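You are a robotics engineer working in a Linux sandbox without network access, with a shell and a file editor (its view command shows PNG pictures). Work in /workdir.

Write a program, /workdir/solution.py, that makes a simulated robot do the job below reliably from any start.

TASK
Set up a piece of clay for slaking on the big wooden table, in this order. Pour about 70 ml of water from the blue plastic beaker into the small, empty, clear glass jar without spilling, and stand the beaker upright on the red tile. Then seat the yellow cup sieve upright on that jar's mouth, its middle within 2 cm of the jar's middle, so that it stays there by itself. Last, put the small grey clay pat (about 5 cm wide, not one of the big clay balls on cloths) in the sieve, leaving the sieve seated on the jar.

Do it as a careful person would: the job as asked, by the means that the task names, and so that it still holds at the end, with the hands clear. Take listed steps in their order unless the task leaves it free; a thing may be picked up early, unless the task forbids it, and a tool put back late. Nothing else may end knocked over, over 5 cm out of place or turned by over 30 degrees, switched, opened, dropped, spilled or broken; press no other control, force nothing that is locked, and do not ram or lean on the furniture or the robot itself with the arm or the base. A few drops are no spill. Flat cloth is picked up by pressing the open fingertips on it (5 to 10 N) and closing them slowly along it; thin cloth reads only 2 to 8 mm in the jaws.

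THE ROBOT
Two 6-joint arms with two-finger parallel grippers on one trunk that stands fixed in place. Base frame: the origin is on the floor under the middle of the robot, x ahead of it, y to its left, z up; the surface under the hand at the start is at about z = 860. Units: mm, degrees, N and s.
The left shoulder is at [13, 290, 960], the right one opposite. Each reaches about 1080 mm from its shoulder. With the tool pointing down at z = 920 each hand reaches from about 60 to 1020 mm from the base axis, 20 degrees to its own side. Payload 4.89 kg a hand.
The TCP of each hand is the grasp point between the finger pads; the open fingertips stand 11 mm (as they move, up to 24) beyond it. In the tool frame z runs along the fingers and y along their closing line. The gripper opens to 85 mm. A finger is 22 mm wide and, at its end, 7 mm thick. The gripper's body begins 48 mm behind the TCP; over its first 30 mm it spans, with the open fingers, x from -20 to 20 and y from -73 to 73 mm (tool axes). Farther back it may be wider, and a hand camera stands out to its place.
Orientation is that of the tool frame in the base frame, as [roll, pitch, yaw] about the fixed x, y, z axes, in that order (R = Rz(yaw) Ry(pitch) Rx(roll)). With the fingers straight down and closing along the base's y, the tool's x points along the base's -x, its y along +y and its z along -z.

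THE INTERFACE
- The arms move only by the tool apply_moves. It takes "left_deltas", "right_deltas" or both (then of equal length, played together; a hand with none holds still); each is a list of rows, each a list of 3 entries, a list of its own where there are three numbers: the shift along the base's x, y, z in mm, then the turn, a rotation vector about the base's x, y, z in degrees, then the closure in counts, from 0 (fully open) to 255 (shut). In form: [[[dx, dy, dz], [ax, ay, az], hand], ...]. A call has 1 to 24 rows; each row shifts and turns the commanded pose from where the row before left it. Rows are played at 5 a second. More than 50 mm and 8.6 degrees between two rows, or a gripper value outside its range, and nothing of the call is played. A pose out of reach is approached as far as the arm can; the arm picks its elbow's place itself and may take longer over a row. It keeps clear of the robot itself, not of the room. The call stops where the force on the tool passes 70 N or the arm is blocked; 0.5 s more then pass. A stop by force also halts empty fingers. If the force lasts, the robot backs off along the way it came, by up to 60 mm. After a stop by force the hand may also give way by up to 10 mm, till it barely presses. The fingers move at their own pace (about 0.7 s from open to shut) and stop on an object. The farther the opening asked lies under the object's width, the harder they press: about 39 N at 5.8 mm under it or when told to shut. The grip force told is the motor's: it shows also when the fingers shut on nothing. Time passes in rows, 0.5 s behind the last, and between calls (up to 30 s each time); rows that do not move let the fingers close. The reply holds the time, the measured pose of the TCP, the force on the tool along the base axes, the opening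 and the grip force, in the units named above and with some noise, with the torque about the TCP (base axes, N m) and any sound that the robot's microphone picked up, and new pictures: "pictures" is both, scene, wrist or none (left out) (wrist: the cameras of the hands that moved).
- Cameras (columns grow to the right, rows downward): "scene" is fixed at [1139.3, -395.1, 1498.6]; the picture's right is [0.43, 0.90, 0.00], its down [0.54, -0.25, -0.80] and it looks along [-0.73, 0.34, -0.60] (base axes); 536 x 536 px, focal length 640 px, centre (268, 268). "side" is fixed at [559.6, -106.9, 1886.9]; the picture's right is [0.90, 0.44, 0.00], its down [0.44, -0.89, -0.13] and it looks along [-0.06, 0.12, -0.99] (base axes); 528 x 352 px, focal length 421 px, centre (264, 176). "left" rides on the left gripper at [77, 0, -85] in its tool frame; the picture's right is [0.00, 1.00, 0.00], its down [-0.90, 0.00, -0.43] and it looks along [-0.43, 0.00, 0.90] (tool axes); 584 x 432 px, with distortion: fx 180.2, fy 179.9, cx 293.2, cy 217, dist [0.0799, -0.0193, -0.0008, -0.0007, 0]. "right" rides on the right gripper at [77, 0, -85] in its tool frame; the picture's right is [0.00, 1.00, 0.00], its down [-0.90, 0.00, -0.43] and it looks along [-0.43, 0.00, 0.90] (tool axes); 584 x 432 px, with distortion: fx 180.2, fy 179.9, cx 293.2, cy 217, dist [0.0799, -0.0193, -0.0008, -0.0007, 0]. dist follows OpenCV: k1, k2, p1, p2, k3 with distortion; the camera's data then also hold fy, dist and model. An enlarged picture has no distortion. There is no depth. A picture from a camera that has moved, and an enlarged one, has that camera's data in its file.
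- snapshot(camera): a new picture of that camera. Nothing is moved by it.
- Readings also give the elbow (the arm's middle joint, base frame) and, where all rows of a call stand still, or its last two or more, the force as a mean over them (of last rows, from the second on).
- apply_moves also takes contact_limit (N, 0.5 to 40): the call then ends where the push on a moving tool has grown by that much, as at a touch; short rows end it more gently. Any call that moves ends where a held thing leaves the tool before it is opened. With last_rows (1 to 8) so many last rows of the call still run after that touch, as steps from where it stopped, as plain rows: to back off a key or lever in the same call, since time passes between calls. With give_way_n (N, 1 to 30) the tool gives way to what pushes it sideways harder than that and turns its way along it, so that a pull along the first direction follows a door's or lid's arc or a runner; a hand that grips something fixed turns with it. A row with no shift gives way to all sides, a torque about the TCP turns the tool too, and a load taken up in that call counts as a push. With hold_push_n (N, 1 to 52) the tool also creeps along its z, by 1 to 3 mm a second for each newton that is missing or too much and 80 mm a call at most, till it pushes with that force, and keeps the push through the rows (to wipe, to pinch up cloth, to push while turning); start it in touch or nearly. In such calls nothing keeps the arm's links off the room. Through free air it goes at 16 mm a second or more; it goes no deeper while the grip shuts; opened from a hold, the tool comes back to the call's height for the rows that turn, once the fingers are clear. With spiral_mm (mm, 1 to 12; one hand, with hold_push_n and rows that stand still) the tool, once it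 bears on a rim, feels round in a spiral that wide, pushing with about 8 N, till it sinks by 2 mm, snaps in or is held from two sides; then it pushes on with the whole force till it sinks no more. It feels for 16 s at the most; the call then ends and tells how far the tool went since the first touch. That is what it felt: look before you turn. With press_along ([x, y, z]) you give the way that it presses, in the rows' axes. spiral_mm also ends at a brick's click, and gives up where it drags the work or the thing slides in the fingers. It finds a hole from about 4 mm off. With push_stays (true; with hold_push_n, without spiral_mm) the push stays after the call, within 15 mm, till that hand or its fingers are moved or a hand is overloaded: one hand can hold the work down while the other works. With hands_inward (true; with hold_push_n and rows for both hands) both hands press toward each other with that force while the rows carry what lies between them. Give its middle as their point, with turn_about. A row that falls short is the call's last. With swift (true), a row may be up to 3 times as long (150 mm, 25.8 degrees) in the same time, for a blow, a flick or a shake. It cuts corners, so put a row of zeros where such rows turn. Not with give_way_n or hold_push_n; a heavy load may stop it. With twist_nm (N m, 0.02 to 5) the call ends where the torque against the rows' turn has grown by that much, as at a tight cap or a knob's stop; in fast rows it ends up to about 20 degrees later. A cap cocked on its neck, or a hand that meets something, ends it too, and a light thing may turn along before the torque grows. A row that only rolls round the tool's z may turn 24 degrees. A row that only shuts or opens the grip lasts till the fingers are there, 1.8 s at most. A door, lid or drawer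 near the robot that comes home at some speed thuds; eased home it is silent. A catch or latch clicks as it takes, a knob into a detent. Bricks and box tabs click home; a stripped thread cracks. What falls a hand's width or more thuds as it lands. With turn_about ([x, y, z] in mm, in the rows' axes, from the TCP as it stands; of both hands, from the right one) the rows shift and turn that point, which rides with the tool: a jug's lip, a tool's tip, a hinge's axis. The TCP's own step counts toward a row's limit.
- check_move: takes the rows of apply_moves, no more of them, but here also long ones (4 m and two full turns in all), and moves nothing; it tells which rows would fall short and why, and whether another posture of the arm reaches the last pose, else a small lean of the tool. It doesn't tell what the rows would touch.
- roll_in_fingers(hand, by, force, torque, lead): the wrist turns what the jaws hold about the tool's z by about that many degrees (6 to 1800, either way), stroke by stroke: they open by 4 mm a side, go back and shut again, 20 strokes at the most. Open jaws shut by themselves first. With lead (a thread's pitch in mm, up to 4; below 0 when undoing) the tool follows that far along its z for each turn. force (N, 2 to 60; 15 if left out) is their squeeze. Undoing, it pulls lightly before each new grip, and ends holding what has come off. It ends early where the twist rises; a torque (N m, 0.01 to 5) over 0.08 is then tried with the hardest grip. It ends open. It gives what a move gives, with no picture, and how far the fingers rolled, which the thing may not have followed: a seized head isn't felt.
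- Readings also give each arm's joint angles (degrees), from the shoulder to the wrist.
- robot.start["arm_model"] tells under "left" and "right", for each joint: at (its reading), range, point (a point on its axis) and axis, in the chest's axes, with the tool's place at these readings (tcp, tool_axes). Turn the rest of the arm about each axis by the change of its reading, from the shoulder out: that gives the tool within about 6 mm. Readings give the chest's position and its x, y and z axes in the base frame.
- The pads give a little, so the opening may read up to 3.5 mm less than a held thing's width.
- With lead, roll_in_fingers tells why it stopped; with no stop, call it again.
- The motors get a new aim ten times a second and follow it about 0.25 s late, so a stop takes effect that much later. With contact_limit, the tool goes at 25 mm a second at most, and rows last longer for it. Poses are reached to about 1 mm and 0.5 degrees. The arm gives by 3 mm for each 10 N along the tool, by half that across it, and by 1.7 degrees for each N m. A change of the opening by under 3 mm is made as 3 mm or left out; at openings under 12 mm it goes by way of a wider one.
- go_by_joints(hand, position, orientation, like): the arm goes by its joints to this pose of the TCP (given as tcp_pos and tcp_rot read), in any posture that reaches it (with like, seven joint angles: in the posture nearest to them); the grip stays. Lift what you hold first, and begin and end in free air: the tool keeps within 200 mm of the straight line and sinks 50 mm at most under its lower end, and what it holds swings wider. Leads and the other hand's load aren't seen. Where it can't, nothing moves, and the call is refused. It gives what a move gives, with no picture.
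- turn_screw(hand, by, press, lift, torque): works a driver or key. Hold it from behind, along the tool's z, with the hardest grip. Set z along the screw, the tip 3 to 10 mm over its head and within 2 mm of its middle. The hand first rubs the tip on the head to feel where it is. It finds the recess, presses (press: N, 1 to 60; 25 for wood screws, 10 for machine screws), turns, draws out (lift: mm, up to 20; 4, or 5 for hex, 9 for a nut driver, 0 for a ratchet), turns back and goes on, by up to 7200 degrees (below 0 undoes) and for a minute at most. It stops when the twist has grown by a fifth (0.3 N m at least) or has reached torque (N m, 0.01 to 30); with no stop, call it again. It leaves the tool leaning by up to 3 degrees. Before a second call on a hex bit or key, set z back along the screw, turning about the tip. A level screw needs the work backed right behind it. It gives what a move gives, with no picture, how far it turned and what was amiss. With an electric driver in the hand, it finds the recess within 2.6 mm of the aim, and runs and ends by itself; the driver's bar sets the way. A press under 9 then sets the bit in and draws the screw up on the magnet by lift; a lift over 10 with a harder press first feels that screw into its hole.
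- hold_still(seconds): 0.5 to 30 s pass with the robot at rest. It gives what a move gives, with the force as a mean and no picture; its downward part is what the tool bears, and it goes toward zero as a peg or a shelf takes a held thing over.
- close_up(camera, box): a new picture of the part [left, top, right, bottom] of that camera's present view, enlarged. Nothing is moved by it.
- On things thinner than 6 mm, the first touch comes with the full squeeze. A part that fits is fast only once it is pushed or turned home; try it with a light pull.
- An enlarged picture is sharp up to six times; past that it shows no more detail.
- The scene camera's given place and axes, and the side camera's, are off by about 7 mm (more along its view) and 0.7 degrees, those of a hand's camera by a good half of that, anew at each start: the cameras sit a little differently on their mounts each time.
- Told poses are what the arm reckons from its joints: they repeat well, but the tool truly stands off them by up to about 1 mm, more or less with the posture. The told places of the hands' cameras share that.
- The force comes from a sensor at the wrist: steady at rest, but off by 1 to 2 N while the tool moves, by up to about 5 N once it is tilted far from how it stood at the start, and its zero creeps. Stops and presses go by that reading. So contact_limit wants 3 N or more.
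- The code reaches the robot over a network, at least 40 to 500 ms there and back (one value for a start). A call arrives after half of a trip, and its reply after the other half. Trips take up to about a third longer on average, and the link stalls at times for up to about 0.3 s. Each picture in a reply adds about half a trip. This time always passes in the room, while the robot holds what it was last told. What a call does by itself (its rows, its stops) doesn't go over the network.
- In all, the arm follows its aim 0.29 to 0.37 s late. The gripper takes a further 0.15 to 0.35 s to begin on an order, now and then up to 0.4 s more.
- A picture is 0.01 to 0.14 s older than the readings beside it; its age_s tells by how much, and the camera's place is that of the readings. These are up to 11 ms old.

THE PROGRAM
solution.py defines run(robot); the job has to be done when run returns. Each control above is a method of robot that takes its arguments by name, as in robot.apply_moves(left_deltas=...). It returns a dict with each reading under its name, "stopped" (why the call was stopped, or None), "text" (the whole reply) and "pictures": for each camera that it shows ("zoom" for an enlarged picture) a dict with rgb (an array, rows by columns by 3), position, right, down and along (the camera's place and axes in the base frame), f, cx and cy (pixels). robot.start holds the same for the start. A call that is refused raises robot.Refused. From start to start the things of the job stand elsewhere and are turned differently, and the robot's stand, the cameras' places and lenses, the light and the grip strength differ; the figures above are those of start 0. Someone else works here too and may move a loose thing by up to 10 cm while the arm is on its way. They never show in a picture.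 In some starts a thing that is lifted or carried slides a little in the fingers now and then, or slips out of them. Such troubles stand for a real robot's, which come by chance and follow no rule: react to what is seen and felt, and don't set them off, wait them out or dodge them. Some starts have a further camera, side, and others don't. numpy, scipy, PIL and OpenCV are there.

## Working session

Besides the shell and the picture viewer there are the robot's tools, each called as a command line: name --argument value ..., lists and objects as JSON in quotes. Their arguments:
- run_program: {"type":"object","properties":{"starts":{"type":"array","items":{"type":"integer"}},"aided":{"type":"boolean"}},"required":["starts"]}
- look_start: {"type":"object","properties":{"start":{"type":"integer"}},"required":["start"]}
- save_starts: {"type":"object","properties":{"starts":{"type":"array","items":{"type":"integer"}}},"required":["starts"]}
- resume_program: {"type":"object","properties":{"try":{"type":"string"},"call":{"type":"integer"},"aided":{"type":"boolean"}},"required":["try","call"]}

Start 0 reads:
clock: 0.0
left_tcp_pos: [455.4, 132.5, 1191.1]
left_tcp_rot: [-180.0, 0.0, 179.9]
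left_ft_force: [0.0, 0.0, 0.0]
left_moment: [0.0, 0.0, 0.0]
left_finger_gap: 85.3
left_grasp_force: 0.2
left_joint angles: [20.1, -2.6, 0.0, 85.4, 82.9, 90.0, 20.0]
left_elbow: [40.2, 419.9, 1385.1]
right_tcp_pos: [490.2, -271.8, 1226.2]
right_tcp_rot: [-179.9, 0.0, 179.9]
right_ft_force: [0.0, 0.0, 0.0]
right_moment: [0.0, 0.0, 0.0]
right_finger_gap: 85.3
right_grasp_force: 0.0
right_joint angles: [1.9, -6.4, 0.0, 83.7, 77.3, 90.1, 2.0]
right_elbow: [12.0, -414.8, 1382.1]
chest position: [0.1, 0.1, 959.8]
chest axes: [[1.0, -0.0004, 0.0], [0.0004, 1.0, 0.0], [0.0, 0.0, 1.0]]
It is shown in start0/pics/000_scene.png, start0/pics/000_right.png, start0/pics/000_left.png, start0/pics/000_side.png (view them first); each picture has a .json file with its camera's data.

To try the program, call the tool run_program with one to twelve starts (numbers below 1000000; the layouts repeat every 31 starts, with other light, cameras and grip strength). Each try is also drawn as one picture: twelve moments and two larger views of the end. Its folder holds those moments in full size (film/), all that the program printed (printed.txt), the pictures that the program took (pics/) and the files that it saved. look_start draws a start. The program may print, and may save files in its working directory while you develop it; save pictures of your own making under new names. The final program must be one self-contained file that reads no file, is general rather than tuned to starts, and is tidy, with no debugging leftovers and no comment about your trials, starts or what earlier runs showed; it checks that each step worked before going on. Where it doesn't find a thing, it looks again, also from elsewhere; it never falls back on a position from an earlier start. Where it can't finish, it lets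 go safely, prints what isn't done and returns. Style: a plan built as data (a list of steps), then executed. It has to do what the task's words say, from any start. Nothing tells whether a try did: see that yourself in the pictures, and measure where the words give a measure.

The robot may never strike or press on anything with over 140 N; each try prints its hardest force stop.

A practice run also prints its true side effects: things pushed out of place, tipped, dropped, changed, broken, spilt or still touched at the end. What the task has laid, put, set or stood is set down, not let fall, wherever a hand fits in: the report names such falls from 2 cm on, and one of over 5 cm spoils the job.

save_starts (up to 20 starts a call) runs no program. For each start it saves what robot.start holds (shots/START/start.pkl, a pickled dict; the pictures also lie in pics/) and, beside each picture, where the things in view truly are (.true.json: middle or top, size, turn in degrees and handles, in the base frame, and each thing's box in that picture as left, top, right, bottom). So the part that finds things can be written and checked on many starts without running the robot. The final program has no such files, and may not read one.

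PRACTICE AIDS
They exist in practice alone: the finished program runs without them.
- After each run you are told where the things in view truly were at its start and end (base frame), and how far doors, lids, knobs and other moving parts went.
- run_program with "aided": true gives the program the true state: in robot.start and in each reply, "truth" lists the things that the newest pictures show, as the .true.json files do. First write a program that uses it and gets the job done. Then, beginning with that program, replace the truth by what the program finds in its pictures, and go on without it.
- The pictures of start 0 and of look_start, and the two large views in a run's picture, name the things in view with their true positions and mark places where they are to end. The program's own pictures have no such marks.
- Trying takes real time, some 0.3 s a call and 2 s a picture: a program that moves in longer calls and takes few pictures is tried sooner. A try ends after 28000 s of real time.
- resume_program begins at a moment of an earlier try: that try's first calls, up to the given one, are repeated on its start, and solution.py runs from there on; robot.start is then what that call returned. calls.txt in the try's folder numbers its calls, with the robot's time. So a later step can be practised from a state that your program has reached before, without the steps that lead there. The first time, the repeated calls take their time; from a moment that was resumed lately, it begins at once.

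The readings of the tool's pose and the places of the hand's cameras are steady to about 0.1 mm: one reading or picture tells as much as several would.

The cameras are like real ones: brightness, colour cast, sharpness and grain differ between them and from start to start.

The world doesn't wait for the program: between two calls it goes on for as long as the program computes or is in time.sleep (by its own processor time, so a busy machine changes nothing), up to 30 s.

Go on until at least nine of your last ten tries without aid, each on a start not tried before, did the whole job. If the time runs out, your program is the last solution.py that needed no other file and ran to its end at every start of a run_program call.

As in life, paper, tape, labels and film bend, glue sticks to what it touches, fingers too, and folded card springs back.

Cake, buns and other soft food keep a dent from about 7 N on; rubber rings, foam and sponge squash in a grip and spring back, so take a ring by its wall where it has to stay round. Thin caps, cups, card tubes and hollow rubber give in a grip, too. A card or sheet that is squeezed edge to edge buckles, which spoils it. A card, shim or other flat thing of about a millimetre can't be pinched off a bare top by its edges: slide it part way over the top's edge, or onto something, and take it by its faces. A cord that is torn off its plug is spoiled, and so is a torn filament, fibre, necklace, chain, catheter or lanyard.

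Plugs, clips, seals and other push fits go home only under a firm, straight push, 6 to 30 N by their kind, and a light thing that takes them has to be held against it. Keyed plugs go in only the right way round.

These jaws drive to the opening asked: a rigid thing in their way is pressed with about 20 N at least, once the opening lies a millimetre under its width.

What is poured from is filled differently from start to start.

```bash
cd /workdir; ls -laR . | head -50; cat start0/pics/*.json; nproc; free -g; python3 -V; pip list 2>/dev/null
```

```text
.:
total 16
drwxr-xr-x  4 agent agent 4096 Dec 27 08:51 .
drwxr-xr-x 22 root  root  4096 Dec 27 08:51 ..
drwxr-xr-x  2 agent agent 4096 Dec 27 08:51 pics
drwxr-xr-x  3 agent agent 4096 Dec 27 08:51 start0

./pics:
total 8
drwxr-xr-x 2 agent agent 4096 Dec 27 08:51 .
drwxr-xr-x 4 agent agent 4096 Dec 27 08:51 ..

./start0:
total 12
drwxr-xr-x 3 agent agent 4096 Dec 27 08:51 .
drwxr-xr-x 4 agent agent 4096 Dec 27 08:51 ..
drwxr-xr-x 2 agent agent 4096 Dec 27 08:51 pics

./start0/pics:
total 1368
drwxr-xr-x 2 agent agent   4096 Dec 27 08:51 .
drwxr-xr-x 3 agent agent   4096 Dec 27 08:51 ..
-rw-r--r-- 1 agent agent    273 Jan  1  1970 000_left.json
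-rw-r--r-- 1 agent agent 324656 Jan  1  1970 000_left.png
-rw-r--r-- 1 agent agent    276 Jan  1  1970 000_right.json
-rw-r--r-- 1 agent agent 311394 Jan  1  1970 000_right.png
-rw-r--r-- 1 agent agent    196 Jan  1  1970 000_scene.json
-rw-r--r-- 1 agent agent 440717 Jan  1  1970 000_scene.png
-rw-r--r-- 1 agent agent    196 Jan  1  1970 000_side.json
-rw-r--r-- 1 agent agent 287378 Jan  1  1970 000_side.png
{"position": [378.7, 133.7, 1275.8], "right": [0.002, 1.0, 0.0008], "down": [0.9035, -0.0022, 0.4286], "along": [0.4286, -0.0001, -0.9035], "f": 180.2, "cx": 293.2, "cy": 217.0, "fy": 179.9, "dist": [0.0799, -0.0193, -0.0008, -0.0007, 0], "model": "radial", "age_s": 0.037}{"position": [413.3, -271.3, 1310.7], "right": [0.0018, 1.0, -0.0005], "down": [0.9039, -0.0014, 0.4275], "along": [0.4275, -0.0012, -0.9039], "f": 180.2, "cx": 293.2, "cy": 217.0, "fy": 179.9, "dist": [0.0799, -0.0193, -0.0008, -0.0007, 0], "model": "radial", "age_s": 0.025}{"position": [1139.3, -395.1, 1498.6], "right": [0.4263, 0.9046, 0.0], "down": [0.5396, -0.2543, -0.8026], "along": [-0.726, 0.3421, -0.5965], "f": 640.4, "cx": 268.0, "cy": 268.0, "age_s": 0.097}{"position": [559.6, -106.9, 1886.9], "right": [0.8974, 0.4412, 0.0], "down": [0.4373, -0.8896, -0.1319], "along": [-0.0582, 0.1184, -0.9913], "f": 420.8, "cx": 264.0, "cy": 176.0, "age_s": 0.065}2
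               total        used        free      shared  buff/cache   available
Mem:               3           0           3           0           0           3
Swap:              0           0           0
Python 3.13.15
```

View /workdir/start0/pics/000_scene.png

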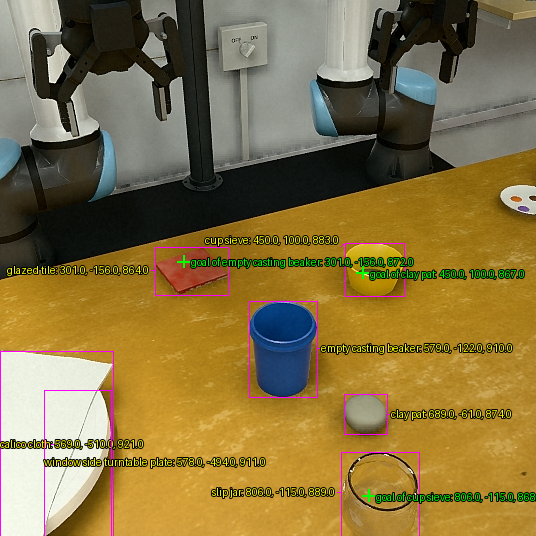

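View /workdir/start0/pics/000_right.png

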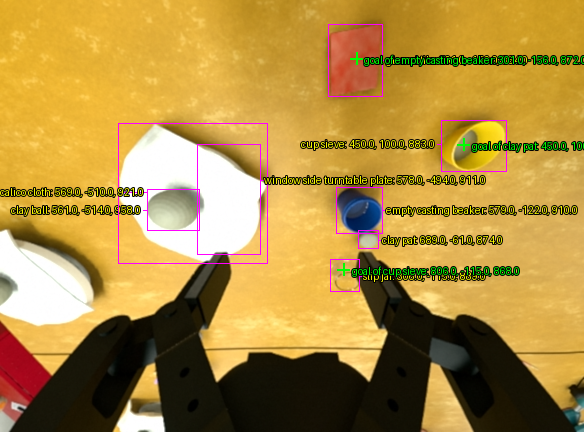

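View /workdir/start0/pics/000_left.png

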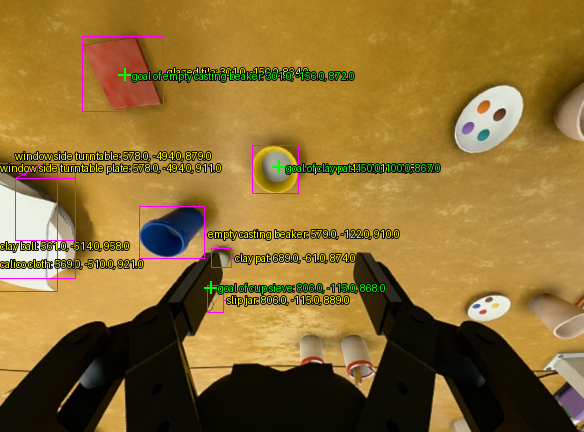

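View /workdir/start0/pics/000_side.png

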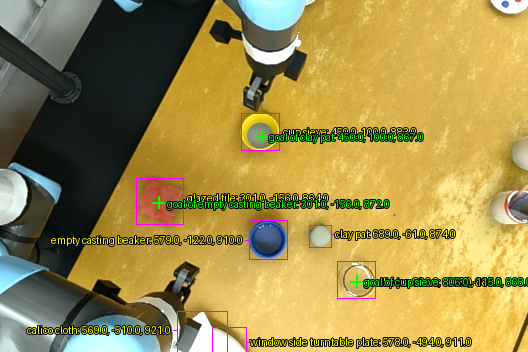

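save_starts --starts '[0,1,2,3,4,5,6,7,8,9,10,11,12,13,14,15,16,17,18,19]'

```text
shots/0: start.pkl, pics/000_scene.true.json, pics/000_right.true.json, pics/000_left.true.json, pics/000_side.true.json
shots/1: start.pkl, pics/000_scene.true.json, pics/000_right.true.json, pics/000_left.true.json, pics/000_side.true.json
shots/2: start.pkl, pics/000_scene.true.json, pics/000_right.true.json, pics/000_left.true.json, pics/000_side.true.json
shots/3: start.pkl, pics/000_scene.true.json, pics/000_right.true.json, pics/000_left.true.json, pics/000_side.true.json
shots/4: start.pkl, pics/000_scene.true.json, pics/000_right.true.json, pics/000_left.true.json, pics/000_side.true.json
shots/5: start.pkl, pics/000_scene.true.json, pics/000_right.true.json, pics/000_left.true.json, pics/000_side.true.json
shots/6: start.pkl, pics/000_scene.true.json, pics/000_right.true.json, pics/000_left.true.json, pics/000_side.true.json
shots/7: start.pkl, pics/000_scene.true.json, pics/000_right.true.json, pics/000_left.true.json, pics/000_side.true.json
shots/8: start.pkl, pics/000_scene.true.json, pics/000_right.true.json, pics/000_left.true.json, pics/000_side.true.json
shots/9: start.pkl, pics/000_scene.true.json, pics/000_right.true.json, pics/000_left.true.json, pics/000_side.true.json
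shots/10: start.pkl, pics/000_scene.true.json, pics/000_right.true.json, pics/000_left.true.json, pics/000_side.true.json
shots/11: start.pkl, pics/000_scene.true.json, pics/000_right.true.json, pics/000_left.true.json, pics/000_side.true.json
shots/12: start.pkl, pics/000_scene.true.json, pics/000_right.true.json, pics/000_left.true.json, pics/000_side.true.json
shots/13: start.pkl, pics/000_scene.true.json, pics/000_right.true.json, pics/000_left.true.json, pics/000_side.true.json
shots/14: start.pkl, pics/000_scene.true.json, pics/000_right.true.json, pics/000_left.true.json, pics/000_side.true.json
shots/15: start.pkl, pics/000_scene.true.json, pics/000_right.true.json, pics/000_left.true.json, pics/000_side.true.json
shots/16: start.pkl, pics/000_scene.true.json, pics/000_right.true.json, pics/000_left.true.json, pics/000_side.true.json
shots/17: start.pkl, pics/000_scene.true.json, pics/000_right.true.json, pics/000_left.true.json, pics/000_side.true.json
shots/18: start.pkl, pics/000_scene.true.json, pics/000_right.true.json, pics/000_left.true.json, pics/000_side.true.json
shots/19: start.pkl, pics/000_scene.true.json, pics/000_right.true.json, pics/000_left.true.json, pics/000_side.true.json
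```

```bash
cd /workdir; python3 -c "
import numpy, scipy, cv2, PIL
print(numpy.__version__, scipy.__version__, cv2.__version__, PIL.__version__)
try:
    import matplotlib; print('mpl')
except Exception as e: print(e)
"; ls -R shots | head -40; ls pics | head -20
```

```text
2.3.5 1.16.1 4.12.0 12.3.0
No module named 'matplotlib'
shots:
0
1
10
11
12
13
14
15
16
17
18
19
2
3
4
5
6
7
8
9

shots/0:
pics
start.pkl

shots/0/pics:
000_left.json
000_left.png
000_left.true.json
000_right.json
000_right.png
000_right.true.json
000_scene.json
000_scene.png
000_scene.true.json
000_side.json
000_side.png
000_side.true.json
```

```bash
cd /workdir; cat shots/0/pics/000_scene.true.json; echo; cat shots/0/pics/000_right.true.json; echo; python3 -c "
import pickle, numpy as np
s=pickle.load(open('shots/0/start.pkl','rb'))
for k,v in s.items():
    if k=='pictures':
        for c,p in v.items():
            print(c,{kk:(vv.shape if hasattr(vv,'shape') and vv.ndim==3 else vv) for kk,vv in p.items()})
    else: print(k,':',v)
"
```

```text
{"time_s": 0.0, "things": [{"name": "empty casting beaker", "centre": [579.0, -122.0, 910.0], "size": [80.0, 80.0, 100.0], "yaw": 37.0, "tilt": 0, "foot_top_z": [860.0, 960.0], "box": [249, 301, 317, 397]}, {"name": "slip jar", "centre": [806.0, -115.0, 889.0], "size": [80.0, 78.0, 58.0], "yaw": 180.0, "tilt": 0, "foot_top_z": [860.0, 918.0], "box": [341, 452, 419, 536]}, {"name": "glazed tile", "centre": [301.0, -156.0, 864.0], "size": [90.0, 90.0, 9.0], "yaw": 97.0, "tilt": 0, "foot_top_z": [860.0, 869.0], "box": [155, 247, 228, 295]}, {"name": "cup sieve", "centre": [450.0, 100.0, 883.0], "size": [92.0, 92.0, 46.0], "yaw": 180.0, "tilt": 0, "foot_top_z": [860.0, 906.0], "box": [345, 243, 404, 296]}, {"name": "clay pat", "centre": [689.0, -61.0, 874.0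], "size": [51.0, 53.0, 28.0], "yaw": 157.0, "tilt": 0, "foot_top_z": [860.0, 888.0], "box": [344, 394, 387, 434]}, {"name": "clay ball", "centre": [561.0, -514.0, 958.0], "corners": [[546.0, -555.0, 963.0], [599.0, -530.0, 962.0], [575.0, -477.0, 963.0], [521.0, -502.0, 962.0]], "top_z": 1004.0}, {"name": "calico cloth", "centre": [569.0, -510.0, 921.0], "corners": [[622.0, -666.0, 876.0], [753.0, -459.0, 911.0], [518.0, -331.0, 915.0], [406.0, -552.0, 882.0]], "top_z": 925.0, "own_corners": [[753.0, -459.0, 911.0], [518.0, -331.0, 915.0], [406.0, -552.0, 882.0], [622.0, -666.0, 876.0]], "lies_open": 1.0, "box": [0, 351, 113, 536]}, {"name": "window side turntable plate", "centre": [578.0, -494.0, 911.0], "handles": [[578.0, -360.0, 911.0]], "moves": "turns", "axis": [0.0, 0.0, 1.0], "pivot": [578.0, -494.0, 860.0], "now": 0.0, "shut_open": [0.0, 360.0], "box": [44, 390, 111, 536]}, {"name": "window side turntable", "centre": [578.0, -494.0, 879.0], "size": [204.0, 204.0, 38.0], "yaw": 180.0, "tilt": 0, "foot_top_z": [860.0, 898.0]}]}
{"time_s": 0.0, "things": [{"name": "empty casting beaker", "centre": [579.0, -122.0, 910.0], "size": [80.0, 80.0, 100.0], "yaw": 37.0, "tilt": 0, "foot_top_z": [860.0, 960.0], "box": [336, 187, 382, 233]}, {"name": "slip jar", "centre": [806.0, -115.0, 889.0], "size": [80.0, 78.0, 58.0], "yaw": 180.0, "tilt": 0, "foot_top_z": [860.0, 918.0], "box": [330, 259, 359, 291]}, {"name": "glazed tile", "centre": [301.0, -156.0, 864.0], "size": [90.0, 90.0, 9.0], "yaw": 97.0, "tilt": 0, "foot_top_z": [860.0, 869.0], "box": [328, 24, 382, 96]}, {"name": "cup sieve", "centre": [450.0, 100.0, 883.0], "size": [92.0, 92.0, 46.0], "yaw": 180.0, "tilt": 0, "foot_top_z": [860.0, 906.0], "box": [441, 120, 506, 171]}, {"name": "clay pat", "centre": [689.0,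 -61.0, 874.0], "size": [51.0, 53.0, 28.0], "yaw": 157.0, "tilt": 0, "foot_top_z": [860.0, 888.0], "box": [358, 230, 378, 248]}, {"name": "clay ball", "centre": [561.0, -514.0, 958.0], "corners": [[546.0, -555.0, 963.0], [599.0, -530.0, 962.0], [575.0, -477.0, 963.0], [521.0, -502.0, 962.0]], "top_z": 1004.0, "box": [147, 189, 199, 230]}, {"name": "calico cloth", "centre": [569.0, -510.0, 921.0], "corners": [[622.0, -666.0, 876.0], [753.0, -459.0, 911.0], [518.0, -331.0, 915.0], [406.0, -552.0, 882.0]], "top_z": 925.0, "own_corners": [[753.0, -459.0, 911.0], [518.0, -331.0, 915.0], [406.0, -552.0, 882.0], [622.0, -666.0, 876.0]], "lies_open": 1.0, "box": [118, 123, 267, 263]}, {"name": "window side turntable plate", "centre": [578.0, -494.0, 911.0], "handles": [[578.0, -360.0, 911.0]], "moves": "turns", "axis": [0.0, 0.0, 1.0], "pivot": [578.0, -494.0, 860.0], "now": 0.0, "shut_open": [0.0, 360.0], "box": [197, 144, 260, 254]}, {"name": "window side turntable", "centre": [578.0, -494.0, 879.0], "size": [204.0, 204.0, 38.0], "yaw": 180.0, "tilt": 0, "foot_top_z": [860.0, 898.0]}]}
stopped : None
text : clock: 0.0
left_tcp_pos: [455.4, 132.5, 1191.1]
left_tcp_rot: [-180.0, 0.0, 179.9]
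left_ft_force: [0.0, 0.0, 0.0]
left_moment: [0.0, 0.0, 0.0]
left_finger_gap: 85.3
left_grasp_force: 0.2
left_joint angles: [20.1, -2.6, 0.0, 85.4, 82.9, 90.0, 20.0]
left_elbow: [40.2, 419.9, 1385.1]
right_tcp_pos: [490.2, -271.8, 1226.2]
right_tcp_rot: [-179.9, 0.0, 179.9]
right_ft_force: [0.0, 0.0, 0.0]
right_moment: [0.0, 0.0, 0.0]
right_finger_gap: 85.3
right_grasp_force: 0.0
right_joint angles: [1.9, -6.4, 0.0, 83.7, 77.3, 90.1, 2.0]
right_elbow: [12.0, -414.8, 1382.1]
chest position: [0.1, 0.1, 959.8]
chest axes: [[1.0, -0.0004, 0.0], [0.0004, 1.0, 0.0], [0.0, 0.0, 1.0]]
clock : 0.0
left_tcp_pos : [455.4, 132.5, 1191.1]
left_tcp_rot : [-180.0, 0.0, 179.9]
left_ft_force : [0.0, 0.0, 0.0]
left_moment : [0.0, 0.0, 0.0]
left_finger_gap : 85.3
left_grasp_force : 0.2
left_joint angles : [20.1, -2.6, 0.0, 85.4, 82.9, 90.0, 20.0]
left_elbow : [40.2, 419.9, 1385.1]
right_tcp_pos : [490.2, -271.8, 1226.2]
right_tcp_rot : [-179.9, 0.0, 179.9]
right_ft_force : [0.0, 0.0, 0.0]
right_moment : [0.0, 0.0, 0.0]
right_finger_gap : 85.3
right_grasp_force : 0.0
right_joint angles : [1.9, -6.4, 0.0, 83.7, 77.3, 90.1, 2.0]
right_elbow : [12.0, -414.8, 1382.1]
chest position : [0.1, 0.1, 959.8]
chest axes : [[1.0, -0.0004, 0.0], [0.0004, 1.0, 0.0], [0.0, 0.0, 1.0]]
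scene {'position': array([1139.3, -395.1, 1498.6]), 'right': array([0.4263, 0.9046, 0.    ]), 'down': array([ 0.5396, -0.2543, -0.8026]), 'along': array([-0.726 ,  0.3421, -0.5965]), 'f': 640.4, 'cx': 268.0, 'cy': 268.0, 'age_s': 0.097, 'rgb': (536, 536, 3)}
right {'position': array([ 413.3, -271.3, 1310.7]), 'right': array([ 1.8e-03,  1.0e+00, -5.0e-04]), 'down': array([ 0.9039, -0.0014,  0.4275]), 'along': array([ 0.4275, -0.0012, -0.9039]), 'f': 180.2, 'cx': 293.2, 'cy': 217.0, 'fy': 179.9, 'dist': array([ 0.0799, -0.0193, -0.0008, -0.0007,  0.    ]), 'model': 'radial', 'age_s': 0.025, 'rgb': (432, 584, 3)}
left {'position': array([ 378.7,  133.7, 1275.8]), 'right': array([2.e-03, 1.e+00, 8.e-04]), 'down': array([ 0.9035, -0.0022,  0.4286]), 'along': array([ 4.286e-01, -1.000e-04, -9.035e-01]), 'f': 180.2, 'cx': 293.2, 'cy': 217.0, 'fy': 179.9, 'dist': array([ 0.0799, -0.0193, -0.0008, -0.0007,  0.    ]), 'model': 'radial', 'age_s': 0.037, 'rgb': (432, 584, 3)}
side {'position': array([ 559.6, -106.9, 1886.9]), 'right': array([0.8974, 0.4412, 0.    ]), 'down': array([ 0.4373, -0.8896, -0.1319]), 'along': array([-0.0582,  0.1184, -0.9913]), 'f': 420.8, 'cx': 264.0, 'cy': 176.0, 'age_s': 0.065, 'rgb': (352, 528, 3)}
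arm_model : {'left': {'at': [20.09, -2.57, 0.0, 85.45, 82.87, 90.01, 20.03], 'range': [[-170.0, 170.0], [-95.0, 112.0], [0.0, 0.0], [2.0, 164.0], [-66.0, 273.0], [-170.0, 170.0], [-175.0, 175.0]], 'point': [[60.0, 420.0, 0.0], [12.6, 290.4, 0.0], [12.6, 290.4, 0.0], [39.7, 420.0, 424.6], [405.0, 286.4, 473.2], [361.4, 167.1, 473.2], [455.3, 132.8, 373.2]], 'axis': [[0.0, 0.0, -1.0], [0.3435, 0.9391, 0.0], [0.0, 0.0, 0.0], [0.3435, 0.9391, 0.0], [-0.3435, -0.9391, 0.0], [0.9391, -0.3435, -0.0002], [0.0001, -0.0003, 1.0]], 'slides': [False, False, False, False, False, False, False], 'tcp': [455.3, 132.8, 231.1], 'tool_axes': [[-1.0, 0.001, 0.0001], [0.001, 1.0, 0.0003], [-0.0001, 0.0003, -1.0]]}, 'right': {'at': [1.93, -6.37, 0.0, 83.71, 77.29, 90.06, 2.0], 'range': [[-170.0, 170.0], [-95.0, 112.0], [0.0, 0.0], [2.0, 164.0], [-66.0, 273.0], [-170.0, 170.0], [-175.0, 175.0]], 'point': [[60.0, -420.0, 0.0], [55.4, -282.1, 0.0], [55.4, -282.1, 0.0], [12.7, -414.6, 422.4], [394.9, -401.7, 508.3], [390.7, -274.8, 508.3], [490.5, -271.5, 408.2]], 'axis': [[0.0, 0.0, 1.0], [-0.0336, 0.9994, 0.0], [0.0, 0.0, 0.0], [-0.0336, 0.9994, 0.0], [0.0336, -0.9994, 0.0], [-0.9994, -0.0336, 0.0009], [-0.0008, -0.001, -1.0]], 'slides': [False, False, False, False, False, False, False], 'tcp': [490.4, -271.7, 266.1], 'tool_axes': [[-1.0, 0.0013, 0.0008], [0.0013, 1.0, -0.001], [-0.0008, -0.001, -1.0]]}}
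```

save_starts --starts '[20,21,22,23,24,25,26,27,28,29,30,31,32,33,34,35,36,37,38,39]'

```text
shots/20: start.pkl, pics/000_scene.true.json, pics/000_right.true.json, pics/000_left.true.json, pics/000_side.true.json
shots/21: start.pkl, pics/000_scene.true.json, pics/000_right.true.json, pics/000_left.true.json, pics/000_side.true.json
shots/22: start.pkl, pics/000_scene.true.json, pics/000_right.true.json, pics/000_left.true.json, pics/000_side.true.json
shots/23: start.pkl, pics/000_scene.true.json, pics/000_right.true.json, pics/000_left.true.json, pics/000_side.true.json
shots/24: start.pkl, pics/000_scene.true.json, pics/000_right.true.json, pics/000_left.true.json, pics/000_side.true.json
shots/25: start.pkl, pics/000_scene.true.json, pics/000_right.true.json, pics/000_left.true.json, pics/000_side.true.json
shots/26: start.pkl, pics/000_scene.true.json, pics/000_right.true.json, pics/000_left.true.json, pics/000_side.true.json
shots/27: start.pkl, pics/000_scene.true.json, pics/000_right.true.json, pics/000_left.true.json, pics/000_side.true.json
shots/28: start.pkl, pics/000_scene.true.json, pics/000_right.true.json, pics/000_left.true.json, pics/000_side.true.json
shots/29: start.pkl, pics/000_scene.true.json, pics/000_right.true.json, pics/000_left.true.json, pics/000_side.true.json
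shots/30: start.pkl, pics/000_scene.true.json, pics/000_right.true.json, pics/000_left.true.json, pics/000_side.true.json
shots/31: start.pkl, pics/000_scene.true.json, pics/000_right.true.json, pics/000_left.true.json, pics/000_side.true.json
shots/32: start.pkl, pics/000_scene.true.json, pics/000_right.true.json, pics/000_left.true.json, pics/000_side.true.json
shots/33: start.pkl, pics/000_scene.true.json, pics/000_right.true.json, pics/000_left.true.json, pics/000_side.true.json
shots/34: start.pkl, pics/000_scene.true.json, pics/000_right.true.json, pics/000_left.true.json, pics/000_side.true.json
shots/35: start.pkl, pics/000_scene.true.json, pics/000_right.true.json, pics/000_left.true.json, pics/000_side.true.json
shots/36: start.pkl, pics/000_scene.true.json, pics/000_right.true.json, pics/000_left.true.json, pics/000_side.true.json
shots/37: start.pkl, pics/000_scene.true.json, pics/000_right.true.json, pics/000_left.true.json, pics/000_side.true.json
shots/38: start.pkl, pics/000_scene.true.json, pics/000_right.true.json, pics/000_left.true.json, pics/000_side.true.json
shots/39: start.pkl, pics/000_scene.true.json, pics/000_right.true.json, pics/000_left.true.json, pics/000_side.true.json
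```

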